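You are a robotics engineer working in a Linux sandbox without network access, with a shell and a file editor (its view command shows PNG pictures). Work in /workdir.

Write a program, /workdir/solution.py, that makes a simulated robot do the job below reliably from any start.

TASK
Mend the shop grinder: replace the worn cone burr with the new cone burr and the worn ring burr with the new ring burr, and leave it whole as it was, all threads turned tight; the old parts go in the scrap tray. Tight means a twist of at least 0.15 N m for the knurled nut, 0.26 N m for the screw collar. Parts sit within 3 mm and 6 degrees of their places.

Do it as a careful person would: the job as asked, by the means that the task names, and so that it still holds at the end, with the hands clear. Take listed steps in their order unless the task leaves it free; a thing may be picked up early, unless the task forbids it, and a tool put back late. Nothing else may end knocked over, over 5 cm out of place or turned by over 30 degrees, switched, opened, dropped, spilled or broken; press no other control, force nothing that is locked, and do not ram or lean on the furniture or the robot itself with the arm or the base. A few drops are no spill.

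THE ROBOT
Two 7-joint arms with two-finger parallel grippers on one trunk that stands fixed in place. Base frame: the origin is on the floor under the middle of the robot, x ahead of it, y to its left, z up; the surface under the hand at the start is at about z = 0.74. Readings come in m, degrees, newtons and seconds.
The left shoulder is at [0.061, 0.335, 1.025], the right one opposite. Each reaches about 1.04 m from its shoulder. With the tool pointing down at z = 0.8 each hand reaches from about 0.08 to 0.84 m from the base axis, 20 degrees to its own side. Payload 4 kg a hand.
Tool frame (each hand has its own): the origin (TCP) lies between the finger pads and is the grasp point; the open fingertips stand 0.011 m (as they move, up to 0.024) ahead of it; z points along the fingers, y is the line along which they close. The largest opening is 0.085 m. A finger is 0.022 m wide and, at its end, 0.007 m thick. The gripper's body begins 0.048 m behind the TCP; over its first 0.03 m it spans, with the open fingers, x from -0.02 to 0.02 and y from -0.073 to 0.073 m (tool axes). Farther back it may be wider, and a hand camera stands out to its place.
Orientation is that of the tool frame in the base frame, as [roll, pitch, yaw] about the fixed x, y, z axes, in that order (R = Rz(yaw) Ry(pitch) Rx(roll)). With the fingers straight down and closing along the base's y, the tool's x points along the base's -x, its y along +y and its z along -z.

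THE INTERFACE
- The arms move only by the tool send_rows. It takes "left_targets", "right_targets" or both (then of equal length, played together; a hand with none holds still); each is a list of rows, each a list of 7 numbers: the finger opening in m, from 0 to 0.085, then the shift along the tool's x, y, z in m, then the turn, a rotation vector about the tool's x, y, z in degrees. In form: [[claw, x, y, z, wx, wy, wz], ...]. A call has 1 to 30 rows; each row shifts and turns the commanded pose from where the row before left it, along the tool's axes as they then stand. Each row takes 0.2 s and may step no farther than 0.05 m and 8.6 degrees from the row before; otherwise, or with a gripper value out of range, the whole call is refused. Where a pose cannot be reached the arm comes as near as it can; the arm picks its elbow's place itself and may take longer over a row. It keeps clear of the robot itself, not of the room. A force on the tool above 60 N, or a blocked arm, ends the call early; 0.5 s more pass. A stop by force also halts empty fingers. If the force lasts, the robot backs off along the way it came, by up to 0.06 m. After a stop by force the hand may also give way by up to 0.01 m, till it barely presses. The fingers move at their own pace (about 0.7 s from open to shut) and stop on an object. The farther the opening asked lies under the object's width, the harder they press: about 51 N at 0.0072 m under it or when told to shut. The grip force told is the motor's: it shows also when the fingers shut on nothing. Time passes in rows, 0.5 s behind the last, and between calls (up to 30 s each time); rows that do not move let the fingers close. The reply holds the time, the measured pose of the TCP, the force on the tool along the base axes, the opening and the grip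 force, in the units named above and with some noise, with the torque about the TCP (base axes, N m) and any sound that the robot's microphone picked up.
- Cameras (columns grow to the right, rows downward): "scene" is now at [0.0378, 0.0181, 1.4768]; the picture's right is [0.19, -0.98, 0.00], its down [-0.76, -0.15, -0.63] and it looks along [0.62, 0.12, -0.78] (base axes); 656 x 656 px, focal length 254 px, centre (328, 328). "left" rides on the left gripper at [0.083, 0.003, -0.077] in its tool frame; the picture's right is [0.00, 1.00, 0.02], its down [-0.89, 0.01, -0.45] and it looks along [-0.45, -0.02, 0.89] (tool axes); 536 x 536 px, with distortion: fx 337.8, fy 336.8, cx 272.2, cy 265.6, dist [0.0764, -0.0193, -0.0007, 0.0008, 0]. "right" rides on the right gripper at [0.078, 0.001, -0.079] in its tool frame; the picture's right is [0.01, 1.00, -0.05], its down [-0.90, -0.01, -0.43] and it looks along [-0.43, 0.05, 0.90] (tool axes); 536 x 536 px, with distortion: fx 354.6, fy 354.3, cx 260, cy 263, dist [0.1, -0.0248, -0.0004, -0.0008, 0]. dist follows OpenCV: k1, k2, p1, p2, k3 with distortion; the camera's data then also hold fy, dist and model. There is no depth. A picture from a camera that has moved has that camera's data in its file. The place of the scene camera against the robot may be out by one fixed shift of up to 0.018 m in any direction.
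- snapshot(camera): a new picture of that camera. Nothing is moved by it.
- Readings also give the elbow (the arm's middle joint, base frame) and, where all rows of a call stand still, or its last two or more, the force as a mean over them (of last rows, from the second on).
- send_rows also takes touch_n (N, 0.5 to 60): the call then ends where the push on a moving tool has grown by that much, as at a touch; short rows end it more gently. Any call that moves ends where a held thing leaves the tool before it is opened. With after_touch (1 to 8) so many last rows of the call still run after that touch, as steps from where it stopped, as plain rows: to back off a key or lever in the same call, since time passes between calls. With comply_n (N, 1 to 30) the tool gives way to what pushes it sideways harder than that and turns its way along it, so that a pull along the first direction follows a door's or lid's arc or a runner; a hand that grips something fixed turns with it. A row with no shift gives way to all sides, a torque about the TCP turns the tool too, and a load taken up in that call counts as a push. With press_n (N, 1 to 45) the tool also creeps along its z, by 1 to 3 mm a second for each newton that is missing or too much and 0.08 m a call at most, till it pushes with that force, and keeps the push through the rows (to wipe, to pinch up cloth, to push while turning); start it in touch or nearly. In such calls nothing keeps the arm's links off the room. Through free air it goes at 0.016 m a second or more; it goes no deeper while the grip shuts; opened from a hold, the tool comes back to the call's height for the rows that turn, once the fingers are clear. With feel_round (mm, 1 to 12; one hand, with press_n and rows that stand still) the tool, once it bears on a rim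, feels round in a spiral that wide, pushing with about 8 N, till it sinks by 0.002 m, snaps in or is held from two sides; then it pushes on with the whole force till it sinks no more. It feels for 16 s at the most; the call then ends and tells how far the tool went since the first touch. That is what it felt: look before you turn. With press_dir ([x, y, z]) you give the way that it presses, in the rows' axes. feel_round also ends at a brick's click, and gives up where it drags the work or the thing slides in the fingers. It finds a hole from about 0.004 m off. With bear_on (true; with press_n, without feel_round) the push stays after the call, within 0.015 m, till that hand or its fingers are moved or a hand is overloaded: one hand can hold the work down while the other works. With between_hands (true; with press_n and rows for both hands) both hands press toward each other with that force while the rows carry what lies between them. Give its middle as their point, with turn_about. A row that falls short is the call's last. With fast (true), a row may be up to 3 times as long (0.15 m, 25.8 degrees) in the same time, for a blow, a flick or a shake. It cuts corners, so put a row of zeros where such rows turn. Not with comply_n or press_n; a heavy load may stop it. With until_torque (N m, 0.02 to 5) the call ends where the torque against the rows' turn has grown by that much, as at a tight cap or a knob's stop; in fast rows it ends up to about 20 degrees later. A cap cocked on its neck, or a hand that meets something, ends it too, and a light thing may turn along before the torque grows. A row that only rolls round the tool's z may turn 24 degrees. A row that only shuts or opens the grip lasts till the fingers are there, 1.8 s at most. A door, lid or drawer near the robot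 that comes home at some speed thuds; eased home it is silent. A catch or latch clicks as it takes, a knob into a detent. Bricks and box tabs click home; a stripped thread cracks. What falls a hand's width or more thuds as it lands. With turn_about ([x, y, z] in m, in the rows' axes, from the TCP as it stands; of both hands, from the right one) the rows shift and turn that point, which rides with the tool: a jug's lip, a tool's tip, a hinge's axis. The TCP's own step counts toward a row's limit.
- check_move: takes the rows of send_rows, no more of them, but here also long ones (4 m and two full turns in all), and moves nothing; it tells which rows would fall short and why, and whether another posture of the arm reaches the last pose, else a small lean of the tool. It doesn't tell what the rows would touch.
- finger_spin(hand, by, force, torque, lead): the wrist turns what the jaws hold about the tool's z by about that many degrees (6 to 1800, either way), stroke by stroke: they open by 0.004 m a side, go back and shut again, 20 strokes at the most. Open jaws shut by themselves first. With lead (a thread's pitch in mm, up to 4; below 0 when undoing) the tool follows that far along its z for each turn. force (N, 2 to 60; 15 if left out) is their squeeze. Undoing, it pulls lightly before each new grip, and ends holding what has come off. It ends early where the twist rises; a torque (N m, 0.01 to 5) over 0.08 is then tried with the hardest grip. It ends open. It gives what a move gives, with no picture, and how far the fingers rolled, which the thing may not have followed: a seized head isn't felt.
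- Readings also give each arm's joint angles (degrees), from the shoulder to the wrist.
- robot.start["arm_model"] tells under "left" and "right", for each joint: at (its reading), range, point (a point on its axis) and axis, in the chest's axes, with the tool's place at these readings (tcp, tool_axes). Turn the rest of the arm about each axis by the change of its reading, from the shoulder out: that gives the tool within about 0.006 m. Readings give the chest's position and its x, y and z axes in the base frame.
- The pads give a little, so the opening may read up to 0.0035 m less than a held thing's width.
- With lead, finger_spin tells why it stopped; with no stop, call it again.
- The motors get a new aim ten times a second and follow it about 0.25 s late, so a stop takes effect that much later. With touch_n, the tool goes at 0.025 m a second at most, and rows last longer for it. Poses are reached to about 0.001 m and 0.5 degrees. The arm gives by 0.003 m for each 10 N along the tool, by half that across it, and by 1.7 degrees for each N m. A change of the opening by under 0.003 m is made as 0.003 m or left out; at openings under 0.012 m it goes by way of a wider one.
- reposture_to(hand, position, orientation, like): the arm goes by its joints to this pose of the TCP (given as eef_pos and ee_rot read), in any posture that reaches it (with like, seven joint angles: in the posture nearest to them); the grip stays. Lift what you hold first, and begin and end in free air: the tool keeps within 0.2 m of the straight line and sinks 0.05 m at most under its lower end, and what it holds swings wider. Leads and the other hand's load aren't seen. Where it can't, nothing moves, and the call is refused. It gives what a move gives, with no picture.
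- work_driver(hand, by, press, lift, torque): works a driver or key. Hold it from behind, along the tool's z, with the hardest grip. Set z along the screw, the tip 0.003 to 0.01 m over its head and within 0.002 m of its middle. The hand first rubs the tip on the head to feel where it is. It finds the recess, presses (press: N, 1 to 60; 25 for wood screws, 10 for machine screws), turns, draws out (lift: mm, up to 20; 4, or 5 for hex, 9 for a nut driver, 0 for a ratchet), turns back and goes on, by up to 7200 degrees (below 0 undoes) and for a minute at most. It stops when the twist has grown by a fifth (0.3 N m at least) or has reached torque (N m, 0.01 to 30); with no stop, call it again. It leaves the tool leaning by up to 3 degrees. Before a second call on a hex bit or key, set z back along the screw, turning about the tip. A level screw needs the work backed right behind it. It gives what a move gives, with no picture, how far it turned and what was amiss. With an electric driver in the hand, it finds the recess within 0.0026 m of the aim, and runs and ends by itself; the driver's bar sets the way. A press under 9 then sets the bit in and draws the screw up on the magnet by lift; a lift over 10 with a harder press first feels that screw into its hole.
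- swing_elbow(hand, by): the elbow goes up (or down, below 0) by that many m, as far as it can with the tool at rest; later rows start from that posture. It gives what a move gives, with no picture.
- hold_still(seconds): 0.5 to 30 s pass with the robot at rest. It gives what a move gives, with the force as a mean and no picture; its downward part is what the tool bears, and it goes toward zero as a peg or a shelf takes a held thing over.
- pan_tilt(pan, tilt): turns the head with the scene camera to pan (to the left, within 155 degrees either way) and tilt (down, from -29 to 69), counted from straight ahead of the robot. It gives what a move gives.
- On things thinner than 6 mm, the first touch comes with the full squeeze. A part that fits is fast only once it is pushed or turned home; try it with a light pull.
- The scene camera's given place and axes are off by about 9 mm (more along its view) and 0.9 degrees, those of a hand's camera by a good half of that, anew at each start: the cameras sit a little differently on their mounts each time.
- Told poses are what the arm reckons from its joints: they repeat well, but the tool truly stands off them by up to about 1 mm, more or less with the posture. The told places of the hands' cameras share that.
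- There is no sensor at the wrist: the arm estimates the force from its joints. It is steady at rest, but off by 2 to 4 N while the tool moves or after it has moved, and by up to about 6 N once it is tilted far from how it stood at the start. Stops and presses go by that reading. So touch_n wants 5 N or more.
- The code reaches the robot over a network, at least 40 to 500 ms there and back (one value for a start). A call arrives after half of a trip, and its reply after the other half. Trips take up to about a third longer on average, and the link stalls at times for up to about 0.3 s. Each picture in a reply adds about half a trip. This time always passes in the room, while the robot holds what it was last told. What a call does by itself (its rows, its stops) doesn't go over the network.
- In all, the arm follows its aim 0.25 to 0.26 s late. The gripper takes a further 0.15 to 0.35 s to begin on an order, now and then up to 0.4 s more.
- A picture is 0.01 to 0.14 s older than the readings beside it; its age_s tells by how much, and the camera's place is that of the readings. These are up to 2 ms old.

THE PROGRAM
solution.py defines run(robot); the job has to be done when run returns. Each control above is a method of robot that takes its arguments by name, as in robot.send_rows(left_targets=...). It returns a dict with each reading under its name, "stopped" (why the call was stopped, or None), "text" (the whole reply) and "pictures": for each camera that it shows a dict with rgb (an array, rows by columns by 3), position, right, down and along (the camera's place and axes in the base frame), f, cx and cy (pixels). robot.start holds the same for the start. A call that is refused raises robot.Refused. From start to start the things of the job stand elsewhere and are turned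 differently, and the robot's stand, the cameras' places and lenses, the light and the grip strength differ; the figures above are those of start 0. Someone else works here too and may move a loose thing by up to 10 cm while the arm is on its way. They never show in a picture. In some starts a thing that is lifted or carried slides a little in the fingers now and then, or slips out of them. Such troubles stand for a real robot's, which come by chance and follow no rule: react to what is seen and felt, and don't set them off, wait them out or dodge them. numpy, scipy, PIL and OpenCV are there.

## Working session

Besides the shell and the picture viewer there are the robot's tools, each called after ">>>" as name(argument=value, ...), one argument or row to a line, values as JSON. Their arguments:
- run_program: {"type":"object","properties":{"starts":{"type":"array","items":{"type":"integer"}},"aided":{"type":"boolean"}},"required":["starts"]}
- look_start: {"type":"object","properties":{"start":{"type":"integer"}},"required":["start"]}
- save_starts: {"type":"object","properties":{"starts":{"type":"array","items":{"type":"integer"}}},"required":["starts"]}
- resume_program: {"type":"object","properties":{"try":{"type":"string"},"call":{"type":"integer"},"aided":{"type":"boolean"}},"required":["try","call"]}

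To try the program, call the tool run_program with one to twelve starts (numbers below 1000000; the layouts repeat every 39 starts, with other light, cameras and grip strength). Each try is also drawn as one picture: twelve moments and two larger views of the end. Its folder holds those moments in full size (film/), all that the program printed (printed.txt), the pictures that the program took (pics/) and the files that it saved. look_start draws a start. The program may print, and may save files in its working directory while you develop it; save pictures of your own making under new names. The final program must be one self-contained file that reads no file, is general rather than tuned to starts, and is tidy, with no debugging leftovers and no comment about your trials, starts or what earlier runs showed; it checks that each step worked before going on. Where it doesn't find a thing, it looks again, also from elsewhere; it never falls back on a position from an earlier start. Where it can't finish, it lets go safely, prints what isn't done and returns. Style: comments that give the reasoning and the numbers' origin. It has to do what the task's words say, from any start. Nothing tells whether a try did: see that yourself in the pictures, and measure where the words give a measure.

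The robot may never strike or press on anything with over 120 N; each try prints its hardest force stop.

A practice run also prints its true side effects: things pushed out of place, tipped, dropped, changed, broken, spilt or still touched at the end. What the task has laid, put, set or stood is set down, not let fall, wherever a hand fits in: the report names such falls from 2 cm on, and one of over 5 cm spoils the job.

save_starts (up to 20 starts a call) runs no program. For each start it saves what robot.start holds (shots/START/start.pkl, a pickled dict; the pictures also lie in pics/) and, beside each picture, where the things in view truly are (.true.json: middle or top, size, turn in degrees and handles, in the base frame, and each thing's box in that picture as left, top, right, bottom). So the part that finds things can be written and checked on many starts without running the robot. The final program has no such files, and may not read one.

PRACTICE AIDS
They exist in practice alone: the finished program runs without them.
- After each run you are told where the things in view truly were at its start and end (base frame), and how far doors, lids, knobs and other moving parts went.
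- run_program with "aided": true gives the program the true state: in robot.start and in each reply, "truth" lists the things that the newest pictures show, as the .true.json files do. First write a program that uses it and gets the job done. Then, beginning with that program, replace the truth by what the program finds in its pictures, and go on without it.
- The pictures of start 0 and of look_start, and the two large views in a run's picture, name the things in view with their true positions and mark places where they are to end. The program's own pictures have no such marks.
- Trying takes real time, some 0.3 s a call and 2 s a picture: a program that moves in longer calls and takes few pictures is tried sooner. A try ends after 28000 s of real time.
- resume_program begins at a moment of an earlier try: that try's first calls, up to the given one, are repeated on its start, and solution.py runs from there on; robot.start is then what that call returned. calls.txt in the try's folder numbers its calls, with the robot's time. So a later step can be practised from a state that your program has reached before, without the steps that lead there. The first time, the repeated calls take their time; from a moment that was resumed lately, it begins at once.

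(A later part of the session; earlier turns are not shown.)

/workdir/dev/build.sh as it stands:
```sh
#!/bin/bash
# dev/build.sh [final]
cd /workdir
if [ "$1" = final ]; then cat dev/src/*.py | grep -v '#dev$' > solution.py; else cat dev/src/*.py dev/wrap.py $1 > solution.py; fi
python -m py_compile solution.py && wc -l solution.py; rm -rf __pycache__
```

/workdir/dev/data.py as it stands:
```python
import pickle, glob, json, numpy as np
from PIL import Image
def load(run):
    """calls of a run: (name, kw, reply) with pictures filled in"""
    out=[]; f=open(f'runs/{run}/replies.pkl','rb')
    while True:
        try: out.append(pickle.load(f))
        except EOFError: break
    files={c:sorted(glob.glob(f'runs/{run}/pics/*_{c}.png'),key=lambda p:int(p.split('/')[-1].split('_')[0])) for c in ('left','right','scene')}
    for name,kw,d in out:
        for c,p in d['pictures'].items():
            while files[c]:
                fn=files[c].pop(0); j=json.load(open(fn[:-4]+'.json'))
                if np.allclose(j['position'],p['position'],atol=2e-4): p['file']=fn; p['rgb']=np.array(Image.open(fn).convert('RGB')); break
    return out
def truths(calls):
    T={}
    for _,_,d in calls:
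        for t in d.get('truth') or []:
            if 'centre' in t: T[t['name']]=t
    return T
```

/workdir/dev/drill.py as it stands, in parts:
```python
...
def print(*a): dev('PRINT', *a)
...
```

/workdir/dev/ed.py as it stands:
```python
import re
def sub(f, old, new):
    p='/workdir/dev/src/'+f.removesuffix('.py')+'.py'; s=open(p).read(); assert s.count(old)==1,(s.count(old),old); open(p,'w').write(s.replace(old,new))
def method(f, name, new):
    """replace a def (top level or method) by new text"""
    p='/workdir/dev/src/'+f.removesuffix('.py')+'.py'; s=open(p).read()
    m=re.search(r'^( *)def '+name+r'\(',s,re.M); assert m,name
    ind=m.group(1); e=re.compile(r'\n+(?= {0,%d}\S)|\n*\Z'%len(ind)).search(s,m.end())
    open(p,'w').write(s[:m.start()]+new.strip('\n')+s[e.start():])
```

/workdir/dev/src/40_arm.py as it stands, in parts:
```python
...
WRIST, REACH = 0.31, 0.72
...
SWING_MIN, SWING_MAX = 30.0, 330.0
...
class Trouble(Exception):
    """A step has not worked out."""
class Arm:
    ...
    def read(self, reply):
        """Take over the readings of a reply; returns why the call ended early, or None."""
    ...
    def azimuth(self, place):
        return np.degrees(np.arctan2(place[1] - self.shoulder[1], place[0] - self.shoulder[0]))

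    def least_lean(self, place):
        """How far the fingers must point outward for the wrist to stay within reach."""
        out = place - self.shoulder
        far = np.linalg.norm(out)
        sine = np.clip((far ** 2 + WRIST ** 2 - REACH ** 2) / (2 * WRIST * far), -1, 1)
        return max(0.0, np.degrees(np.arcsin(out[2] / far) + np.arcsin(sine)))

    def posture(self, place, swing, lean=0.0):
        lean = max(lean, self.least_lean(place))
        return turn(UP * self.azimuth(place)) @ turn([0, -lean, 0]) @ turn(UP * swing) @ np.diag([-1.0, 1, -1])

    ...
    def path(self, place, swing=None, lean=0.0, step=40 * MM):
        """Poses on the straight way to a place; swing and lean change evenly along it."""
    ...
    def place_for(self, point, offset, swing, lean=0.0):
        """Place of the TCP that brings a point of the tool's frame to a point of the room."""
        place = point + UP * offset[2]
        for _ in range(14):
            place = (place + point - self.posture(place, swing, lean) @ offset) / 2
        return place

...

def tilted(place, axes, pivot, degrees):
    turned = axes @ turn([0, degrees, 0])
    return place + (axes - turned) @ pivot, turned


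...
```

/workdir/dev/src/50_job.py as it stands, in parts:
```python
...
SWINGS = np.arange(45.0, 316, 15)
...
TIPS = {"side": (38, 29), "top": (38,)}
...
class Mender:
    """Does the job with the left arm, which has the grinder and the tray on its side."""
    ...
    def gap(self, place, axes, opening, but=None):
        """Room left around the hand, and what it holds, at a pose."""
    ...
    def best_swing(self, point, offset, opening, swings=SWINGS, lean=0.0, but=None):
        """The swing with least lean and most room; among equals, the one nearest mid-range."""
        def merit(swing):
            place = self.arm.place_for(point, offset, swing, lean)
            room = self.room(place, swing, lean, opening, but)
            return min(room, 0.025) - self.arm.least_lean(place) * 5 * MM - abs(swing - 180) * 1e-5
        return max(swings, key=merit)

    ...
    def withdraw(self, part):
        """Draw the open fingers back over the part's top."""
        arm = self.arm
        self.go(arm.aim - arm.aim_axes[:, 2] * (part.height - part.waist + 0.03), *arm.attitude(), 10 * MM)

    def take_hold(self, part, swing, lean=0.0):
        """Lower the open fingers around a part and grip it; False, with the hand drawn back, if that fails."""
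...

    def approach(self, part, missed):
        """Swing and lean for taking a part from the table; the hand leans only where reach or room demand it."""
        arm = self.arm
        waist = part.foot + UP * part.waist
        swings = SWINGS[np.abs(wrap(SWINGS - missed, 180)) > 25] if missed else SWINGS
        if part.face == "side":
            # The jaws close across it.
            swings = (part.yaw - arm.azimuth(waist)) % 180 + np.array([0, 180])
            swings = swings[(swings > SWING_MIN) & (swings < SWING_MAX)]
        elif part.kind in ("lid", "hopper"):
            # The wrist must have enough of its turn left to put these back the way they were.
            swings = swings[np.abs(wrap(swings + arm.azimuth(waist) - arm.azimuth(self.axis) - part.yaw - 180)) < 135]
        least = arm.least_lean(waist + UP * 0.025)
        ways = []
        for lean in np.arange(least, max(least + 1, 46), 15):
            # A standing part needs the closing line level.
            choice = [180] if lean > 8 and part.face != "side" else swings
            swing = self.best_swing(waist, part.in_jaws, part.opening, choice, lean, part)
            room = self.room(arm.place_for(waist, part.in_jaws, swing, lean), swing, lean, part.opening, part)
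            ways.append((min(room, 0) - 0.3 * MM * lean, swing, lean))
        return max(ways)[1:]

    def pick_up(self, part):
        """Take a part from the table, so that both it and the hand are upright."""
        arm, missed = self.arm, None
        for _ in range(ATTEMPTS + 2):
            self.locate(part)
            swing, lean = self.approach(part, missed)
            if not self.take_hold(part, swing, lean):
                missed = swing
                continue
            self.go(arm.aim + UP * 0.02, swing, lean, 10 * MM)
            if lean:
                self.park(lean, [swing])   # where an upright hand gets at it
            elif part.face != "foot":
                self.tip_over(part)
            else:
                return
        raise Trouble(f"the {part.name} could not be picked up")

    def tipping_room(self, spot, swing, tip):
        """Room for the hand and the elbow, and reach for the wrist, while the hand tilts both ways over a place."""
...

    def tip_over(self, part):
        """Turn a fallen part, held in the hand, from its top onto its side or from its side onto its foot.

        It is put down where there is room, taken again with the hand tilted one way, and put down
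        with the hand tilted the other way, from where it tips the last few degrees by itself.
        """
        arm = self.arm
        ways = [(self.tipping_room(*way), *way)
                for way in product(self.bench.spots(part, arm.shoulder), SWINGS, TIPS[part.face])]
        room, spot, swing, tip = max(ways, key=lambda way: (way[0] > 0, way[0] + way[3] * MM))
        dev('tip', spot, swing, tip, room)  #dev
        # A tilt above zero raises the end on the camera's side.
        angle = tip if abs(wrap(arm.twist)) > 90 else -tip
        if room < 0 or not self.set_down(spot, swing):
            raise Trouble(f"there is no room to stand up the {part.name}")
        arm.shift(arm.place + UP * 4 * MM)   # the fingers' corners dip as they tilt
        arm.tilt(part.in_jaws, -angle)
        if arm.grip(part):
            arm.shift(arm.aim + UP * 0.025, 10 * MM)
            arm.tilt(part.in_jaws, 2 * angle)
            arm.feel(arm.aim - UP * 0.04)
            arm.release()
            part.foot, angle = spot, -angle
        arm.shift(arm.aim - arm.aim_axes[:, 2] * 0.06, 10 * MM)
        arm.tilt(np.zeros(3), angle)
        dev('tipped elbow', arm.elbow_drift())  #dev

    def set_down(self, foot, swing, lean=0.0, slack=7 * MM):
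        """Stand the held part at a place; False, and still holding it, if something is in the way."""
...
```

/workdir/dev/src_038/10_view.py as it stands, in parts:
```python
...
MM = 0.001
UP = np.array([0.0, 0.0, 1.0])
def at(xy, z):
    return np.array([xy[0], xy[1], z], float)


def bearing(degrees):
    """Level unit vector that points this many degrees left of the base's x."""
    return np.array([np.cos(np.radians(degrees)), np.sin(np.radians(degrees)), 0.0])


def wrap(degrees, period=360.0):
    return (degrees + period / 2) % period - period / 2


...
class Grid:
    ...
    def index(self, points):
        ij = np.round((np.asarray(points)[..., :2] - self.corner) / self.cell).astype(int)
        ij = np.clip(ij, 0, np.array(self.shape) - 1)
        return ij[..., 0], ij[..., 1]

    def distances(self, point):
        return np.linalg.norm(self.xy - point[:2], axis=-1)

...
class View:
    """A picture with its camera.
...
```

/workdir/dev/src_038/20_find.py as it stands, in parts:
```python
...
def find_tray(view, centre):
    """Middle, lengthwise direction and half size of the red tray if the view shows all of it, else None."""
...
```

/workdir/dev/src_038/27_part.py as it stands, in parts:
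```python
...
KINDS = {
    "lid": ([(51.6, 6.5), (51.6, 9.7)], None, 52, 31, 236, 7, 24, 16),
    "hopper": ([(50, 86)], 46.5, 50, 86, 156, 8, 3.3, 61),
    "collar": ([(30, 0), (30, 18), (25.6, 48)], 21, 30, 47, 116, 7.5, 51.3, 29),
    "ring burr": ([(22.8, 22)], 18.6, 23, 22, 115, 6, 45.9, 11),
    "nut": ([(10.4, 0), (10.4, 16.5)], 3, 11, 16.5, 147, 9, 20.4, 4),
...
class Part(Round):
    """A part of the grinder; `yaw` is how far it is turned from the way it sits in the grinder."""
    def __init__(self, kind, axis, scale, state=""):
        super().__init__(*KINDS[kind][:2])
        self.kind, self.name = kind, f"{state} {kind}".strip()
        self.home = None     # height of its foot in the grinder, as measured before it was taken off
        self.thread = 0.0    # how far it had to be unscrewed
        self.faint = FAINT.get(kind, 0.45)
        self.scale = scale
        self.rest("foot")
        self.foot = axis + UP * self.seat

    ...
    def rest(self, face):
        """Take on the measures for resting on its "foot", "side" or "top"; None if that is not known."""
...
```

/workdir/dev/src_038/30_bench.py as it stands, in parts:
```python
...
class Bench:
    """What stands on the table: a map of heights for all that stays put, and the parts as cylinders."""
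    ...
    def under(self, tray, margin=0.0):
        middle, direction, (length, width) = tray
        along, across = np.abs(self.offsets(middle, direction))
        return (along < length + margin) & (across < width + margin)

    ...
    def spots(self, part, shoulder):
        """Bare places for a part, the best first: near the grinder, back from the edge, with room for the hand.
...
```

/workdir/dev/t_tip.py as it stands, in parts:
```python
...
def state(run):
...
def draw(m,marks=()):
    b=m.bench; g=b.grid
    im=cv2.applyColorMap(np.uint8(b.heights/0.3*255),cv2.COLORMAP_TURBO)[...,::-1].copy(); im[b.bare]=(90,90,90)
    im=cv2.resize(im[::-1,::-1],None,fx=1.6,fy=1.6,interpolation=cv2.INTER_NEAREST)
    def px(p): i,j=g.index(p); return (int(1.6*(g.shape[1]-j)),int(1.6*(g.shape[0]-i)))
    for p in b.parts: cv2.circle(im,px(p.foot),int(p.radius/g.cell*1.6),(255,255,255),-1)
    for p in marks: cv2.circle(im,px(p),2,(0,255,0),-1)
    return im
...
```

View /tmp/m.png

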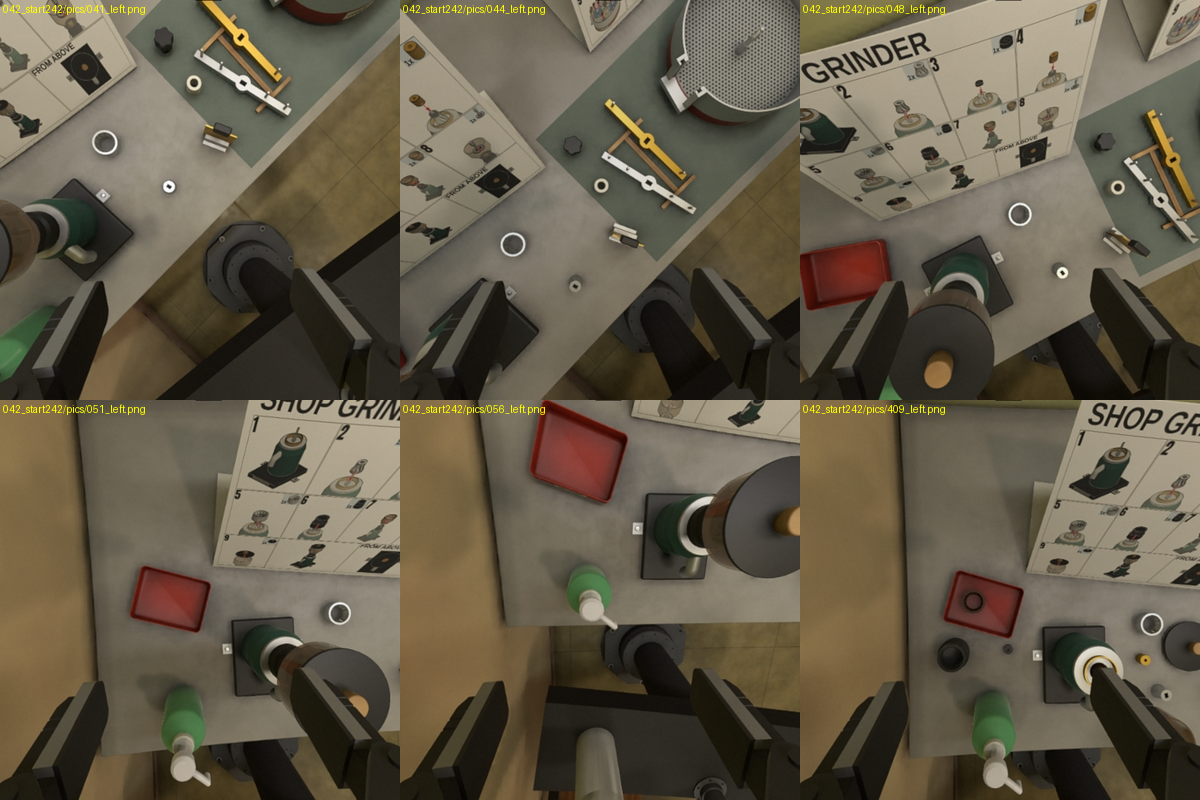

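```bash
cd /workdir && cp -r dev/src dev/src_042 && cat > /tmp/e.py <<'EOF'
import sys; sys.path.insert(0, 'dev')
from ed import *
method('50_job', 'approach', '''
    def approach(self, part, missed):
        """Swing and lean for taking a part from the table; the hand leans only where reach or room demand it.

        After a miss the jaws close along another line.
        """
        arm = self.arm
        waist = part.foot + UP * part.waist
        choices = [SWINGS]
        if part.face == "side":
            # The jaws close across it or, failing that, on its ends.
            choices = [both_ways(part.yaw + turned - arm.azimuth(waist)) for turned in (0, 90)]
        elif part.kind in ("lid", "hopper"):
            # The wrist must have enough of its turn left to put these back the way they were.
            back = SWINGS + arm.azimuth(waist) - arm.azimuth(self.axis) - part.yaw
            choices = [SWINGS[np.abs(wrap(back - 180)) < 135]]
        least = arm.least_lean(waist + UP * 0.025)
        ways = []
        for lean, swings in product(np.arange(least, max(least + 1, 46), 15), choices):
            swings = [swing for swing in swings if not missed or abs(wrap(swing - missed, 180)) > 25]
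            if lean > 8 and part.face != "side":
                swings = [180]   # a standing part needs the closing line level
            if swings:
                swing = self.best_swing(waist, part.in_jaws, part.opening, swings, lean, part)
                room = self.room(arm.place_for(waist, part.in_jaws, swing, lean), swing, lean, part.opening, part)
                ways.append((min(room, 0) - 0.3 * MM * lean, swing, lean))
        return max(ways, key=lambda way: way[0])[1:]
''')
sub('50_job', '''            if not self.take_hold(part, swing, lean):
                missed = swing
                continue
''', '''            endwise = part.face == "side" and abs(wrap(part.yaw - arm.azimuth(part.foot) - swing, 180)) > 45
            if endwise:
                part.width = part.length
            missed = None if self.take_hold(part, swing, lean) else swing
            if missed:
                continue
''')
sub('50_job', 'self.tip_over(part)', 'self.tip_over(part, endwise)')
sub('50_job', '''    def tip_over(self, part):''', '''    def tip_over(self, part, endwise):''')
sub('50_job', '''        with the hand tilted the other way, from where it tips the last few degrees by itself.
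''', '''        with the hand tilted the other way, from where it tips the last few degrees by itself.
        A part held by its ends is only laid ready there, for the next grip to go across it.
''')
sub('50_job', '''        if room < 0 or not self.set_down(spot, swing):
            raise Trouble(f"there is no room to stand up the {part.name}")
''', '''        if endwise:
            swing = self.best_swing(spot, arm.hold, part.opening, both_ways(swing + 90))
        if room < 0 or not self.set_down(spot, swing):
            raise Trouble(f"there is no room to stand up the {part.name}")
        if endwise:
            return self.withdraw(part)
''')
sub('40_arm', '''def tilted(place''', '''def both_ways(swing):
    """The one or two swings within the wrist's range that put the closing line as this swing does."""
    return [way for way in (swing % 180, swing % 180 + 180) if SWING_MIN < way < SWING_MAX]


def tilted(place''')
sub('27_part', '''        self.scale = scale
        self.radius, self.height, self.seat, self.entry, self.width, tips = np.array(KINDS[self.kind][2:]) * MM * scale
''', '''        self.radius, self.length, self.seat, self.entry, self.width, tips = np.array(KINDS[self.kind][2:]) * MM * scale
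        self.scale, self.height = scale, self.length
''')
EOF
python /tmp/e.py; cat > dev/t_242.py <<'EOF'
import sys, json; sys.path.insert(0,'dev')
from t_tip import *
m,parts=state('runs/043_start242'); h,bare,axis,mount,sc=pickle.load(open('runs/043_start242/bench.pkl','rb'))
def V(n):
    p=f'runs/042_start242/pics/{n:03d}_left'; d=json.load(open(p+'.json')); d['rgb']=np.array(Image.open(p+'.png').convert('RGB')); return View(d,mount)
views=[V(n) for n in (7,11,15,19,23,32,36,41,44,48,51,56)]
P={}
for n,xy in {'new cone burr':(.531,.066),'new ring burr':(.669,.114)}.items():
    P[n]=Part(n[4:],axis,sc,'new'); P[n].foot=at(xy,axis[2])
for n in ('lid','hopper','collar','nut','spacer'): P[n]=Part(n,axis,sc)
m.bench=Bench(views,axis,bearing(m.back),m.bench.tray,list(P.values()))
for n,xy in {'new cone burr':(.527,.058),'spacer':(.576,.396),'hopper':(.46,.108),'lid':(.635,.02),'nut':(.594,.112),'collar':(.555,.504)}.items(): P[n].foot=at(xy,axis[2])
a=m.arm; p=P['new cone burr']; p.rest('side')
for yaw in range(0,180,15):
    p.yaw=yaw; sw,le=m.approach(p,None); w=p.foot+UP*p.waist
    print(yaw,round(sw),le,abs(wrap(p.yaw - a.azimuth(p.foot) - sw, 180)) > 45,round(m.room(a.place_for(w,p.in_jaws,sw,le),sw,le,p.opening,p)/MM),end=' | ')
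a.held=p; a.hold=p.in_jaws+[0,0,p.waist]
ways=[(m.tipping_room(*w),*w) for w in product(m.bench.spots(p,a.shoulder),SWINGS,TIPS['side'])]
w=max(ways,key=lambda way:(way[0]>0,way[0]+way[3]*MM)); print('\n',w)
sw=m.best_swing(w[1],a.hold,p.opening,both_ways(w[2]+90)); print(sw,m.room(a.place_for(w[1],a.hold,sw),sw,0,p.opening))
Image.fromarray(draw(m,[w[1]])).save('/tmp/a.png')
EOF
python dev/t_242.py; python dev/t_tip.py 031 032 | cut -c1-95
```

```text
start195 0.33 [40, 16, 20, 19, 22] 38:-3 38:2 38:2 38:0 38:14 edge [15, 25, 7, 7, 17, 4, 15] 19
start196 0.329 [32, 28, 20, 22, 22] 38:15 38:15 38:15 38:14 38:12 edge [15, 21, 5, 6, 30, 30, 9
start197 0.328 [25, 32, 28, 25, 26] 38:15 38:15 38:13 38:15 38:15 edge [28, 14, 14, 33, 40, 18,
start198 0.331 [36, 31, 31, 31, 22] 38:15 38:15 38:15 38:15 38:9 edge [14, 24, 32, 10, 33, 15, 
start199 0.332 [29, 31, 23, 25, 21] 38:12 38:12 38:11 38:6 38:-1 edge [14, 14, 4, 5, 29, 12, 27
start200 0.331 [44, 32, 29, 23, 14] 38:15 38:15 38:15 38:15 38:15 edge [23, 17, 11, 32, 29, 26,
start201 0.331 [29, 14, 14, 27, 27] 38:-4 38:-6 38:-4 38:-8 38:-20 edge [17, 4, 20, 2, 2, 8, 11
start202 0.331 [28, 19, 25, 15, 25] 38:15 38:13 38:15 38:14 38:-14 edge [10, 28, 32, 15, 5, 10,
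start203 0.331 [25, 1, 17, 24, 14] 38:13 38:12 38:15 38:15 38:15 edge [21, 19, 5, 16, 11, 11, 2
start204 0.332 [20, 16, 26, 23, 27] 38:3 38:8 38:5 38:-2 29:14 edge [19, 5, 13, 12, 4, 6, 6] 19
start205 0.33 [28, 25, 29, 23, 25] 38:15 38:15 38:15 38:15 38:-2 edge [26, 33, 15, 31, 16, 11, 
start206 0.331 [29, 28, 31, 33, 28] 38:15 38:15 38:15 38:15 38:-13 edge [24, 35, 16, 11, 31, 12
start207 0.332 [18, 20, 20, 27, 16] 38:15 38:14 38:15 38:15 38:15 edge [21, 7, 4, 9, 32, 30, 10
start208 0.331 [31, 48, 20, 24, 17] 38:4 38:5 38:4 38:0 38:0 edge [22, 6, 28, 31, 7, 30, 15] 19
start209 0.332 [29, 16, 13, 17, 21] 38:-1 38:-1 38:0 38:-1 29:-1 edge [7, 15, 20, 19, 30, 30, 2
start210 0.329 [38, 26, 35, 27, 21] 38:-1 38:4 38:-1 38:-3 38:3 edge [32, 14, 36, 35, 26, 27, 2
start211 0.333 [52, 24, 37, 33, 28] 38:15 38:15 38:15 38:15 38:0 edge [13, 33, 24, 11, 8, 15, 2
start212 0.331 [18, 28, 23, 17, 22] 38:4 38:5 38:7 38:3 38:1 edge [25, 6, 5, 8, 17, 13, 19] 19 
start213 0.331 [33, 18, 25, 26, 23] 38:15 38:15 38:15 38:15 38:15 edge [15, 25, 7, 31, 6, 14, 1
start214 0.331 [38, 32, 23, 17, 28] 38:1 38:1 38:-2 38:-5 38:14 edge [12, 13, 4, 18, 4, 13, 24]
start215 0.327 [48, 32, 18, 19, 29] 29:5 38:-4 29:6 38:-2 38:-2 edge [11, 7, 20, 20, 4, 4, 20] 
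start216 0.33 [37, 16, 20, 28, 36] 38:0 38:12 29:0 38:-8 29:15 edge [12, 18, 4, 4, 4, 30, 7] 19
start217 0.33 [42, 24, 28, 20, 25] 38:15 38:15 38:15 38:15 38:4 edge [13, 32, 26, 9, 19, 17, 11
start218 0.328 [28, 8, 22, 25, 18] 38:10 38:7 38:8 38:10 38:2 edge [8, 17, 23, 13, 18, 8, 19] 1Traceback (most recent call last):
  File "/workdir/dev/t_242.py", line 3, in <module>
    m,parts=state('runs/043_start242'); h,bare,axis,mount,sc=pickle.load(open('runs/043_start242/bench.pkl','rb'))
            ~~~~~^^^^^^^^^^^^^^^^^^^^^
  File "/workdir/dev/t_tip.py", line 9, in state
    t=[l for l in L if l.startswith('tray (')][0]; tray=eval(t[5:t.index(') (')+1].replace('array','np.array'))
      ~~~~~~~~~~~~~~~~~~~~~~~~~~~~~~~~~~~~~~~~^^^
IndexError: list index out of range
```

```bash
cd /workdir && python - <<'EOF'
s=open('dev/t_242.py').read()
s=s.replace("m,parts=state('runs/043_start242'); ","m,parts=state('runs/031_start203'); ")
s=s.replace("P={}\n","P={}; m.axis=axis; m.back=[float(l.split()[1]) for l in open('runs/043_start242/log.txt') if l.startswith('back')][0]; m.bench.tray=find_tray(views[-2],axis+[.08,.2,0])\n")
open('dev/t_242.py','w').write(s)
EOF
python dev/t_242.py
```

```text
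0 211 0.0 False -4 | 15 136 0.0 True -5 | 30 151 0.0 True -4 | 45 166 0.0 True 5 | 60 181 0.0 True 5 | 75 196 0.0 True 5 | 90 211 0.0 True -4 | 105 136 0.0 False -5 | 120 151 0.0 False -4 | 135 166 0.0 False 5 | 150 181 0.0 False 5 | 165 196 0.0 False 5 | 
 (np.float64(-0.005033370452904234), array([ 0.46700658, -0.01151596,  0.73944793]), np.float64(45.0), 38)
315.0 0.0075607360841177355
```

```bash
cd /workdir && cat >> dev/t_242.py <<'EOF'
def parts_of(m,spot,swing,tip):
    arm,part=m.arm,m.arm.held; upright=arm.place_for(spot,arm.hold,swing); out=[]
    for angle in (-tip,0,tip):
        place,axes=tilted(upright,arm.posture(upright,swing),part.in_jaws,angle); wrist=place-WRIST*axes[:,2]; far=np.linalg.norm(wrist-arm.shoulder)
        elbow=((wrist+arm.shoulder)/2-m.axis)@bearing(m.back+90)+0.12
        out.append([m.gap(place,axes,part.opening),(far-0.3)/6,(REACH-far)/3,(m.bench.left_edge-0.07-elbow)/3])
    return np.round(np.min(out,0)/MM,1), np.round(np.array(out)[:,0]/MM)
def report(m,p):
    a=m.arm; p.rest('side'); a.held=p; a.hold=p.in_jaws+[0,0,p.waist]; b=m.bench
    S=list(b.spots(p,a.shoulder))
    ok=(ndimage.distance_transform_edt(b.bare&~b.under(b.tray),b.grid.cell)>p.radius+0.012)&(b.inland>0.03)&(b.grid.distances(a.shoulder)<0.69)
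    for o in b.parts:
        if o is not p: ok&=b.grid.distances(o.foot)>o.radius+p.radius+0.015
    A=[at(xy,m.axis[2]) for xy in b.grid.xy[::3,::3][ok[::3,::3]]]
    for name,spots in (('spots',S),('all',A)):
        w=max(((m.tipping_room(*w),*w) for w in product(spots,SWINGS,TIPS['side'])),key=lambda w:w[0])
        print('  ',name,len(spots),round(w[0]/MM,1),np.round(w[1][:2],2),w[2:],*parts_of(m,*w[1:]),round(b.inland[b.grid.index(w[1])],2))
report(m,p)
for r in ('031_start201','032_start209','032_start210','032_start214'):
    m,parts=state('runs/'+r); print(r); report(m,parts['new cone burr'])
EOF
time python dev/t_242.py | tail -14
```

```text
   spots 50 -3.6 [0.59 0.08] (np.float64(150.0), 29) [-3.3 26.1 -3.6 26.2] [ 2.  2. -3.] 0.17
   all 181 -4.9 [ 0.48 -0.02] (np.float64(165.0), 29) [-4.9 15.5  6.5 39.4] [-4. -1. -5.] 0.04
031_start201
   spots 33 -2.0 [0.48 0.12] (np.float64(195.0), 29) [-2.   4.1 29.5 13.2] [-2.  5.  7.] 0.01
   all 79 -11.9 [0.5  0.12] (np.float64(165.0), 38) [-11.9   0.2  10.   -3.7] [-12.  -4.   9.] 0.03
032_start209
   spots 36 5.7 [0.46 0.08] (np.float64(150.0), 29) [ 5.7  7.1 35.1  9.2] [ 6. 11. 16.] 0.02
   all 100 0.4 [0.47 0.08] (np.float64(150.0), 29) [ 0.4  8.9 31.3  8.7] [6. 0. 4.] 0.04
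032_start210
   spots 43 5.4 [0.41 0.18] (np.float64(105.0), 29) [ 5.4 13.  88.5 18.2] [ 5. 19. 11.] 0.02
   all 304 6.1 [0.43 0.02] (np.float64(45.0), 29) [ 6.1 14.5 37.8 69.3] [11.  8.  6.] 0.03
032_start214
   spots 35 1.9 [0.5  0.18] (np.float64(45.0), 29) [ 8.  11.3 44.4  1.9] [16. 10.  8.] 0.02
   all 138 1.6 [0.53 0.27] (np.float64(180.0), 29) [ 6.9  2.4 28.8  1.6] [ 7. 14. 15.] 0.03
real	0m53.684s
user	0m53.570s
sys	0m1.421s
```

```bash
cd /workdir && cat > /tmp/e.py <<'EOF'
import sys; sys.path.insert(0, 'dev')
from ed import *
sub('50_job', 'key=lambda way: (way[0] > 0, way[0] + way[3] * MM))', 'key=lambda way: (min(way[0], 0), way[0] + way[3] * MM))')
sub('50_job', '''        if room < 0 or not self.set_down(spot, swing):
''', '''        # The balls and the map's cells overrate hand and things by 5 mm or more between them.
        if room < -5 * MM or not self.set_down(spot, swing):
''')
EOF
python /tmp/e.py; cat dev/drill.py; cat dev/drl.py
```

```text
# ---- dev: topple each part on purpose after it is parked, and have the program stand it up again ----
def _drill(self, part, rng):
    arm = self.arm
    for k in range(2 if 'burr' in part.kind else 1):
        dev('DRILL', part.name, k)
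        self.carry(part, lambda: None)
        self.tip_over(part); part.rest(None)
        if k:
            self.locate(part)
            part.yaw += 180
            swing, lean = self.approach(part, None)
            if part.face == 'side' and not lean and self.take_hold(part, swing, lean):
                self.go(arm.aim + UP * 0.02, swing, lean, 10 * MM)
                self.tip_over(part); part.rest(None)
        part.foot = part.foot + 0.06 * bearing(rng.uniform(0, 360))
        dev('DRILL recover', part.name, k)
        self.carry(part, self.park)
        dev('DRILL done', part.name, k, self.robot.truth[_NAMES.get(part.name, part.name)].get('tilt'))
def _mend(self):
    rng = np.random.default_rng(1)
    old, new = self.survey()
    fresh = {part.kind: part for part in old + new}
    def drill(part):
        try: _drill(self, part, rng)
        except Trouble as t:
            dev('DRILL failed', part.name, t); self.stand_back()
    for part in old:
        if part.kind == "collar": self.find_axis(fresh["nut"])
        if fresh[part.kind] is part:
            self.carry(part, self.park)
        else: self.discard(part)
    for k in ('nut', 'cone burr', 'ring burr', 'spacer', 'collar'): drill(fresh[k])
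    for part in list(reversed(old))[:5]:
        fresh[part.kind].home = part.home
        self.carry(fresh[part.kind], self.put_on)
Mender.mend = _mend
def print(*a): dev('PRINT', *a)
ATTEMPTS = 2
import re,sys,glob
N={'lid': 'hopper lid', 'hopper': 'bean hopper', 'collar': 'screw collar', 'nut': 'knurled nut', 'spacer': 'spacer ring'}
for f in sorted(glob.glob(f'runs/{sys.argv[1]}*/log.txt')):
    print('==',f); T={}; on=False; out=[]; quiet=0
    for n,l in enumerate(open(f),1):
        l=l.rstrip()
        m=re.match(r' += (.*) (\[.*?\]) yaw (\S+) tilt (\S+)',l)
        if m: T[m.group(1)]=m.group(4)
        if l.startswith('DRILL'):
            on='done' not in l and 'failed' not in l
            out.append(('\n' if on and 'recover' not in l else '')+('|R' if 'recover' in l else f'{n}:'+l[6:]))
        elif l.startswith('PRINT'): out.append('<'+l.split(', as ')[-1][:50]+'>')
        elif on and l.startswith('inspect') and ' dz' not in l:
            name=re.match(r'inspect ([a-z ]+) ',l).group(1); d=eval(l[l.index('{'):])
            out.append('.' if max(d.values())<0.42 else f"[{T.get(N.get(name,name))}:"+' '.join(f'{k[0]}{round(v*100)}' for k,v in sorted(d.items(),key=lambda x:-x[1]))+']')
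        elif on and l.startswith('pick'): out.append('p%.0f/%.0f'%tuple(map(float,l.split()[-3:-1])))
        elif on and l.startswith('grip'): out.append('g'+l.split()[-1])
        elif on and l.startswith('set '): out.append('s%.0f'%float(l.rstrip('] ').split()[-1])+('' if 'True' in l else 'F'))
        elif 'out of reach' in l or 'short' in l: out.append('!reach')
    print(' '.join(out)[:int(sys.argv[2]) if len(sys.argv)>2 else 2600])
```

```bash
cd /workdir && sed -e "s/range(2 if 'burr' in part.kind else 1)/range(1)/; s/self.tip_over(part);/self.tip_over(part, False); part.force = True;/" dev/drill.py > dev/drill_ends.py && cat >> dev/drill_ends.py <<'EOF'
_approach = Mender.approach
def approach(self, part, missed):
    if part.face == 'side' and getattr(part, 'force', False):
        part.force = False; missed = part.yaw - self.arm.azimuth(part.foot) + 720
    return _approach(self, part, missed)
Mender.approach = approach
EOF
dev/build.sh dev/drill_ends.py
```

```text
1726 solution.py
```

>>> run_program(
  starts=[242,201,209,234],
  aided=true,
)

```text
start 242: the program crashed; ended at 800 s after 415 calls; force stops 0; side effects: gr nut is still touched; picture: runs/044_start242/film.png
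truly, at the start (base frame, m): new cone burr middle [0.531, 0.066, 0.752], turned -159.0 degrees; new ring burr middle [0.669, 0.114, 0.751], turned -75.0 degrees; bean hopper middle [0.583, 0.258, 0.941], turned -81.0 degrees; hopper lid middle [0.583, 0.258, 0.995], turned -81.0 degrees; screw collar middle [0.583, 0.258, 0.882], turned 138.0 degrees; scrap tray top [0.662, 0.458, 0.744], turned -98.0 degrees; outlet gate middle [0.553, -0.07, 0.784], turned -56.0 degrees
truly, at the end (base frame, m): new cone burr middle [0.531, 0.066, 0.752], turned -159.0 degrees; new ring burr middle [0.669, 0.114, 0.751], turned -75.0 degrees; bean hopper middle [0.635, 0.011, 0.784], turned -45.0 degrees; finger guard middle [0.634, 0.011, 0.783], turned -45.0 degrees; hopper lid middle [0.483, 0.409, 0.755], turned -62.0 degrees; knurled nut middle [0.56, 0.116, 0.769], turned 44.0 degrees; screw collar middle [0.459, 0.133, 0.764], turned 89.0 degrees; worn cone burr middle [0.658, 0.422, 0.756], turned 26.0 degrees; worn ring burr middle [0.666, 0.478, 0.755], turned -29.0 degrees; scrap tray top [0.663, 0.458, 0.744], turned -98.0 degrees; outlet gate middle [0.553, -0.07, 0.784], turned -56.0 degrees; slotted block middle [0.553, -0.07, 0.752], turned -56.0 degrees; white bush middle [0.663, -0.092, 0.752], turned -106.0 degrees; leaflet middle [0.842, 0.183, 0.868], turned -87.0 degrees; star knob middle [0.758, -0.092, 0.755], turned -107.0 degrees; steel arm middle [0.611, -0.175, 0.76], turned 22.0 degrees
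Traceback (most recent call last):
  File "solution.py", line 1672, in run
    try: _run(_Proxy(robot))
         ~~~~^^^^^^^^^^^^^^^
  File "solution.py", line 1634, in run
    mender.mend()
    ~~~~~~~~~~~^^
  File "solution.py", line 1714, in _mend
    for k in ('nut', 'cone burr', 'ring burr', 'spacer', 'collar'): drill(fresh[k])
                                                                    ~~~~~^^^^^^^^^^
  File "solution.py", line 1706, in drill
    try: _drill(self, part, rng)
         ~~~~~~^^^^^^^^^^^^^^^^^
  File "solution.py", line 1689, in _drill
    self.tip_over(part, False); part.force = True; part.rest(None)
    ~~~~~~~~~~~~~^^^^^^^^^^^^^
  File "solution.py", line 1300, in tip_over
    for way in product(self.bench.spots(part, arm.shoulder), SWINGS, TIPS[part.face])]
                                                                     ~~~~^^^^^^^^^^^
KeyError: 'foot'

start 201: the program crashed; ended at 731 s after 415 calls; force stops 0; side effects: gr nut is still touched; picture: runs/044_start201/film.png
truly, at the start (base frame, m): new cone burr middle [0.554, 0.037, 0.752], turned -36.0 degrees; new ring burr middle [0.59, -0.103, 0.751], turned 150.0 degrees; bean hopper middle [0.66, 0.16, 0.941], turned -88.0 degrees; hopper lid middle [0.66, 0.16, 0.995], turned -88.0 degrees; screw collar middle [0.66, 0.16, 0.882], turned -88.0 degrees; scrap tray top [0.766, 0.337, 0.744], turned -71.0 degrees
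truly, at the end (base frame, m): new cone burr middle [0.554, 0.037, 0.752], turned -36.0 degrees; new ring burr middle [0.59, -0.103, 0.751], turned 150.0 degrees; spacer ring middle [0.676, 0.31, 0.744], turned -103.0 degrees; bean hopper middle [0.665, 0.0, 0.784], turned -116.0 degrees; finger guard middle [0.664, 0.001, 0.783], turned -115.0 degrees; hopper lid middle [0.591, 0.326, 0.756], turned -73.0 degrees; knurled nut middle [0.647, 0.401, 0.769], turned -91.0 degrees; screw collar middle [0.511, 0.241, 0.764], turned 65.0 degrees; worn cone burr middle [0.779, 0.303, 0.756], turned -133.0 degrees; worn ring burr middle [0.761, 0.357, 0.755], turned -100.0 degrees; scrap tray top [0.766, 0.337, 0.744], turned -71.0 degrees; scrap tray middle [0.766, 0.337, 0.756], turned -71.0 degrees
Traceback (most recent call last):
  File "solution.py", line 1672, in run
    try: _run(_Proxy(robot))
         ~~~~^^^^^^^^^^^^^^^
  File "solution.py", line 1634, in run
    mender.mend()
    ~~~~~~~~~~~^^
  File "solution.py", line 1714, in _mend
    for k in ('nut', 'cone burr', 'ring burr', 'spacer', 'collar'): drill(fresh[k])
                                                                    ~~~~~^^^^^^^^^^
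  File "solution.py", line 1706, in drill
    try: _drill(self, part, rng)
         ~~~~~~^^^^^^^^^^^^^^^^^
  File "solution.py", line 1689, in _drill
    self.tip_over(part, False); part.force = True; part.rest(None)
    ~~~~~~~~~~~~~^^^^^^^^^^^^^
  File "solution.py", line 1300, in tip_over
    for way in product(self.bench.spots(part, arm.shoulder), SWINGS, TIPS[part.face])]
                                                                     ~~~~^^^^^^^^^^^
KeyError: 'foot'

start 209: the program crashed; ended at 912 s after 434 calls; force stops 0; side effects: gr nut is still touched; picture: runs/044_start209/film.png
truly, at the start (base frame, m): new cone burr middle [0.715, -0.138, 0.751], turned 71.0 degrees; new ring burr middle [0.626, -0.038, 0.75], turned 102.0 degrees; bean hopper middle [0.628, 0.13, 0.952], turned -95.0 degrees; hopper lid middle [0.628, 0.13, 1.009], turned -95.0 degrees; screw collar middle [0.628, 0.13, 0.888], turned -95.0 degrees; scrap tray top [0.752, 0.317, 0.742], turned -87.0 degrees; outlet gate middle [0.47, -0.181, 0.779], turned -132.0 degrees; slotted block middle [0.47, -0.181, 0.749], turned -132.0 degrees
truly, at the end (base frame, m): new cone burr middle [0.715, -0.138, 0.751], turned 71.0 degrees; new ring burr middle [0.626, -0.038, 0.75], turned 102.0 degrees; spacer ring middle [0.739, 0.209, 0.742], turned 5.0 degrees; bean hopper middle [0.571, -0.124, 0.785], turned -118.0 degrees; finger guard middle [0.571, -0.124, 0.784], turned -118.0 degrees; hopper lid middle [0.501, -0.013, 0.755], turned -114.0 degrees; knurled nut middle [0.652, 0.277, 0.767], turned 15.0 degrees; screw collar middle [0.644, 0.384, 0.764], turned 5.0 degrees; worn cone burr middle [0.754, 0.281, 0.755], turned 161.0 degrees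; worn ring burr middle [0.751, 0.338, 0.754], turned -30.0 degrees; scrap tray top [0.752, 0.317, 0.742], turned -87.0 degrees; scrap tray middle [0.752, 0.317, 0.753], turned -87.0 degrees; washing-up liquid middle [0.53, 0.329, 0.833], turned 117.0 degrees; water jug middle [1.0, 0.32, 0.843], turned -73.0 degrees
Traceback (most recent call last):
  File "solution.py", line 1672, in run
    try: _run(_Proxy(robot))
         ~~~~^^^^^^^^^^^^^^^
  File "solution.py", line 1634, in run
    mender.mend()
    ~~~~~~~~~~~^^
  File "solution.py", line 1714, in _mend
    for k in ('nut', 'cone burr', 'ring burr', 'spacer', 'collar'): drill(fresh[k])
                                                                    ~~~~~^^^^^^^^^^
  File "solution.py", line 1706, in drill
    try: _drill(self, part, rng)
         ~~~~~~^^^^^^^^^^^^^^^^^
  File "solution.py", line 1689, in _drill
    self.tip_over(part, False); part.force = True; part.rest(None)
    ~~~~~~~~~~~~~^^^^^^^^^^^^^
  File "solution.py", line 1300, in tip_over
    for way in product(self.bench.spots(part, arm.shoulder), SWINGS, TIPS[part.face])]
                                                                     ~~~~^^^^^^^^^^^
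KeyError: 'foot'

start 234: the program crashed; ended at 828 s after 423 calls; force stops 0; side effects: gr nut is still touched; picture: runs/044_start234/film.png
truly, at the start (base frame, m): new cone burr middle [0.427, -0.076, 0.752], turned 128.0 degrees; new ring burr middle [0.537, -0.068, 0.751], turned 138.0 degrees; bean hopper middle [0.6, 0.106, 0.939], turned -98.0 degrees; hopper lid middle [0.6, 0.106, 0.992], turned -98.0 degrees; screw collar middle [0.6, 0.106, 0.88], turned -98.0 degrees; scrap tray top [0.73, 0.3, 0.743], turned -81.0 degrees; outlet gate middle [0.414, -0.195, 0.782], turned -134.0 degrees; slotted block middle [0.414, -0.195, 0.751], turned -134.0 degrees
truly, at the end (base frame, m): new cone burr middle [0.427, -0.076, 0.752], turned 128.0 degrees; new ring burr middle [0.537, -0.068, 0.751], turned 138.0 degrees; spacer ring middle [0.468, 0.22, 0.743], turned -62.0 degrees; bean hopper middle [0.645, -0.033, 0.783], turned -141.0 degrees; finger guard middle [0.645, -0.033, 0.782], turned -141.0 degrees; hopper lid middle [0.558, 0.279, 0.755], turned -81.0 degrees; knurled nut middle [0.641, 0.244, 0.769], turned -106.0 degrees; screw collar middle [0.468, 0.008, 0.764], turned 8.0 degrees; worn cone burr middle [0.736, 0.265, 0.756], turned -141.0 degrees; worn ring burr middle [0.728, 0.32, 0.755], turned -91.0 degrees; scrap tray top [0.73, 0.3, 0.743], turned -81.0 degrees; scrap tray middle [0.73, 0.3, 0.754], turned -81.0 degrees; leaflet middle [0.877, -0.03, 0.872], turned -93.0 degrees
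Traceback (most recent call last):
  File "solution.py", line 1672, in run
    try: _run(_Proxy(robot))
         ~~~~^^^^^^^^^^^^^^^
  File "solution.py", line 1634, in run
    mender.mend()
    ~~~~~~~~~~~^^
  File "solution.py", line 1714, in _mend
    for k in ('nut', 'cone burr', 'ring burr', 'spacer', 'collar'): drill(fresh[k])
                                                                    ~~~~~^^^^^^^^^^
  File "solution.py", line 1706, in drill
    try: _drill(self, part, rng)
         ~~~~~~^^^^^^^^^^^^^^^^^
  File "solution.py", line 1689, in _drill
    self.tip_over(part, False); part.force = True; part.rest(None)
    ~~~~~~~~~~~~~^^^^^^^^^^^^^
  File "solution.py", line 1300, in tip_over
    for way in product(self.bench.spots(part, arm.shoulder), SWINGS, TIPS[part.face])]
                                                                     ~~~~^^^^^^^^^^^
KeyError: 'foot'
```

```bash
cd /workdir && python dev/drl.py 044 2000
```

```text
== runs/044_start201/log.txt

636:nut 0 [0:f73] p195/0 g-0.4
== runs/044_start209/log.txt

658:nut 0 [0:f80] p150/0 g0.9
== runs/044_start234/log.txt

640:nut 0 [0:f79] p150/0 g-0.9
== runs/044_start242/log.txt

656:nut 0 [0:f78] p105/0 g0.7
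```

```bash
cd /workdir && echo "TIPS['foot'] = (38,)" >> dev/drill_ends.py && dev/build.sh dev/drill_ends.py; grep -n -B1 "= bean hopper" runs/044_start242/log.txt | tail -12 | cut -c1-170
```

```text
1727 solution.py
--
194-  98 send n=2 c=0.0 {'touch_n': 6} t=165.9 p=[0.6084 0.0532 0.835] r=[-179.9 0.1 32.9] w=0.0024 g=59.9 F=[1.2 -0.4 -0.1] T=[-0.01 0.12 0.19] q3=20.6  
195:        = bean hopper [0.634, 0.012, 0.792] yaw -45.0 tilt 0 [0.748, 0.836]
--
197-  99 send n=1 c=0.0  t=166.8 p=[0.608 0.0522 0.8328] r=[-180.0 0.1 32.9] w=0.0024 g=60.4 F=[0.7 -0.3 0.1] T=[0.13 0.16 0.06] q3=20.6  
198:        = bean hopper [0.634, 0.012, 0.79] yaw -45.0 tilt 0 [0.746, 0.834]
--
200-  100 send n=13 c=0.0 {'touch_n': 6} t=169.2 p=[0.6088 0.0524 0.8265] r=[179.9 0.1 32.9] w=0.0024 g=59.9 F=[-0.1 -0.9 2.7] T=[-0.04 0.21 0.05] q3=20.4 stopped in row 
201:        = bean hopper [0.635, 0.011, 0.784] yaw -45.0 tilt 0 [0.739, 0.828]
--
206-  102 send n=1 c=14.3  t=171.9 p=[0.6088 0.0524 0.8264] r=[179.9 0.1 32.9] w=0.014 g=0.2 F=[0.1 -0.8 2.5] T=[-0.02 0.19 0.05] q3=20.3  
207:        = bean hopper [0.635, 0.011, 0.784] yaw -45.0 tilt 0 [0.74, 0.827]
```

>>> run_program(
  starts=[242,201,209,234],
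  aided=true,
)

```text
start 242: the program ran to its end; ended at 2814 s after 1434 calls; force stops 0; side effects: none; picture: runs/045_start242/film.png
truly, at the start (base frame, m): new cone burr middle [0.531, 0.066, 0.752], turned -159.0 degrees; new ring burr middle [0.669, 0.114, 0.751], turned -75.0 degrees; bean hopper middle [0.583, 0.258, 0.941], turned -81.0 degrees; hopper lid middle [0.583, 0.258, 0.995], turned -81.0 degrees; screw collar middle [0.583, 0.258, 0.882], turned 138.0 degrees; scrap tray top [0.662, 0.458, 0.744], turned -98.0 degrees; outlet gate middle [0.553, -0.07, 0.784], turned -56.0 degrees
truly, at the end (base frame, m): bean hopper middle [0.635, 0.013, 0.784], turned -44.0 degrees; finger guard middle [0.634, 0.013, 0.783], turned -44.0 degrees; hopper lid middle [0.483, 0.409, 0.755], turned -63.0 degrees; knurled nut middle [0.583, 0.258, 0.896], turned -128.0 degrees; screw collar middle [0.583, 0.258, 0.881], turned 123.0 degrees; worn cone burr middle [0.659, 0.424, 0.756], turned 11.0 degrees; worn ring burr middle [0.666, 0.479, 0.755], turned 46.0 degrees; scrap tray top [0.662, 0.458, 0.744], turned -98.0 degrees; leaflet middle [0.842, 0.183, 0.868], turned -87.0 degrees; scrap tray middle [0.662, 0.458, 0.755], turned -98.0 degrees; outlet gate middle [0.553, -0.07, 0.784], turned -56.0 degrees; slotted block middle [0.553, -0.07, 0.752], turned -56.0 degrees; white bush middle [0.663, -0.092, 0.752], turned -106.0 degrees; star knob middle [0.758, -0.092, 0.755], turned -107.0 degrees

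start 201: the program ran to its end; ended at 1981 s after 1152 calls; force stops 0; side effects: none; picture: runs/045_start201/film.png
truly, at the start (base frame, m): new cone burr middle [0.554, 0.037, 0.752], turned -36.0 degrees; new ring burr middle [0.59, -0.103, 0.751], turned 150.0 degrees; bean hopper middle [0.66, 0.16, 0.941], turned -88.0 degrees; hopper lid middle [0.66, 0.16, 0.995], turned -88.0 degrees; screw collar middle [0.66, 0.16, 0.882], turned -88.0 degrees; scrap tray top [0.766, 0.337, 0.744], turned -71.0 degrees; thick bleach bottle middle [0.54, 0.332, 0.873], turned 62.0 degrees
truly, at the end (base frame, m): bean hopper middle [0.524, -0.043, 0.784], turned -111.0 degrees; finger guard middle [0.523, -0.042, 0.783], turned -111.0 degrees; hopper lid middle [0.648, -0.01, 0.756], turned -102.0 degrees; knurled nut middle [0.66, 0.16, 0.897], turned -70.0 degrees; screw collar middle [0.66, 0.16, 0.882], turned -158.0 degrees; worn cone burr middle [0.778, 0.304, 0.756], turned -58.0 degrees; worn ring burr middle [0.76, 0.357, 0.755], turned -10.0 degrees; scrap tray top [0.766, 0.337, 0.744], turned -71.0 degrees; thick bleach bottle middle [0.54, 0.332, 0.873], turned 62.0 degrees; scrap tray middle [0.766, 0.337, 0.756], turned -71.0 degrees; white bush middle [0.687, -0.169, 0.753], turned -78.0 degrees; outlet gate middle [0.583, -0.192, 0.786], turned -50.0 degrees; leaflet middle [1.041, 0.061, 0.867], turned -89.0 degrees; slotted block middle [0.583, -0.192, 0.753], turned -50.0 degrees

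start 209: the program ran to its end; ended at 2589 s after 1242 calls; force stops 0; side effects: none; picture: runs/045_start209/film.png
truly, at the start (base frame, m): new cone burr middle [0.715, -0.138, 0.751], turned 71.0 degrees; new ring burr middle [0.626, -0.038, 0.75], turned 102.0 degrees; bean hopper middle [0.628, 0.13, 0.952], turned -95.0 degrees; hopper lid middle [0.628, 0.13, 1.009], turned -95.0 degrees; screw collar middle [0.628, 0.13, 0.888], turned -95.0 degrees; scrap tray top [0.752, 0.317, 0.742], turned -87.0 degrees; outlet gate middle [0.47, -0.181, 0.779], turned -132.0 degrees; slotted block middle [0.47, -0.181, 0.749], turned -132.0 degrees
truly, at the end (base frame, m): bean hopper middle [0.572, -0.124, 0.785], turned -118.0 degrees; finger guard middle [0.572, -0.124, 0.784], turned -118.0 degrees; hopper lid middle [0.499, -0.011, 0.755], turned -114.0 degrees; knurled nut middle [0.628, 0.13, 0.905], turned 104.0 degrees; screw collar middle [0.628, 0.13, 0.888], turned 24.0 degrees; worn cone burr middle [0.754, 0.282, 0.755], turned 161.0 degrees; worn ring burr middle [0.75, 0.338, 0.754], turned -120.0 degrees; scrap tray top [0.752, 0.317, 0.742], turned -87.0 degrees; thick bleach bottle middle [0.53, 0.312, 0.871], turned 82.0 degrees; scrap tray middle [0.752, 0.317, 0.753], turned -87.0 degrees; outlet gate middle [0.47, -0.181, 0.779], turned -132.0 degrees; slotted block middle [0.47, -0.181, 0.749], turned -132.0 degrees; white bush middle [0.579, -0.219, 0.751], turned -112.0 degrees; leaflet middle [0.903, -0.145, 0.863], turned -93.0 degrees; star knob middle [0.726, -0.224, 0.754], turned -113.0 degrees; water jug middle [1.0, 0.32, 0.843], turned -73.0 degrees

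start 234: the program ran to its end; ended at 2959 s after 1452 calls; force stops 0; side effects: none; picture: runs/045_start234/film.png
truly, at the start (base frame, m): new cone burr middle [0.427, -0.076, 0.752], turned 128.0 degrees; new ring burr middle [0.537, -0.068, 0.751], turned 138.0 degrees; bean hopper middle [0.6, 0.106, 0.939], turned -98.0 degrees; hopper lid middle [0.6, 0.106, 0.992], turned -98.0 degrees; screw collar middle [0.6, 0.106, 0.88], turned -98.0 degrees; scrap tray top [0.73, 0.3, 0.743], turned -81.0 degrees; outlet gate middle [0.414, -0.195, 0.782], turned -134.0 degrees; slotted block middle [0.414, -0.195, 0.751], turned -134.0 degrees
truly, at the end (base frame, m): bean hopper middle [0.646, -0.033, 0.783], turned -138.0 degrees; finger guard middle [0.646, -0.033, 0.782], turned -138.0 degrees; hopper lid middle [0.545, 0.276, 0.755], turned -82.0 degrees; knurled nut middle [0.6, 0.106, 0.895], turned -43.0 degrees; screw collar middle [0.6, 0.106, 0.88], turned -51.0 degrees; worn cone burr middle [0.736, 0.265, 0.756], turned -140.0 degrees; worn ring burr middle [0.727, 0.321, 0.755], turned -106.0 degrees; scrap tray top [0.73, 0.3, 0.743], turned -81.0 degrees; scrap tray middle [0.73, 0.3, 0.754], turned -81.0 degrees; leaflet middle [0.877, -0.03, 0.872], turned -93.0 degrees; outlet gate middle [0.414, -0.195, 0.782], turned -134.0 degrees; white bush middle [0.523, -0.228, 0.753], turned -120.0 degrees; star knob middle [0.66, -0.244, 0.755], turned -58.0 degrees; slotted block middle [0.414, -0.195, 0.751], turned -134.0 degrees
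```

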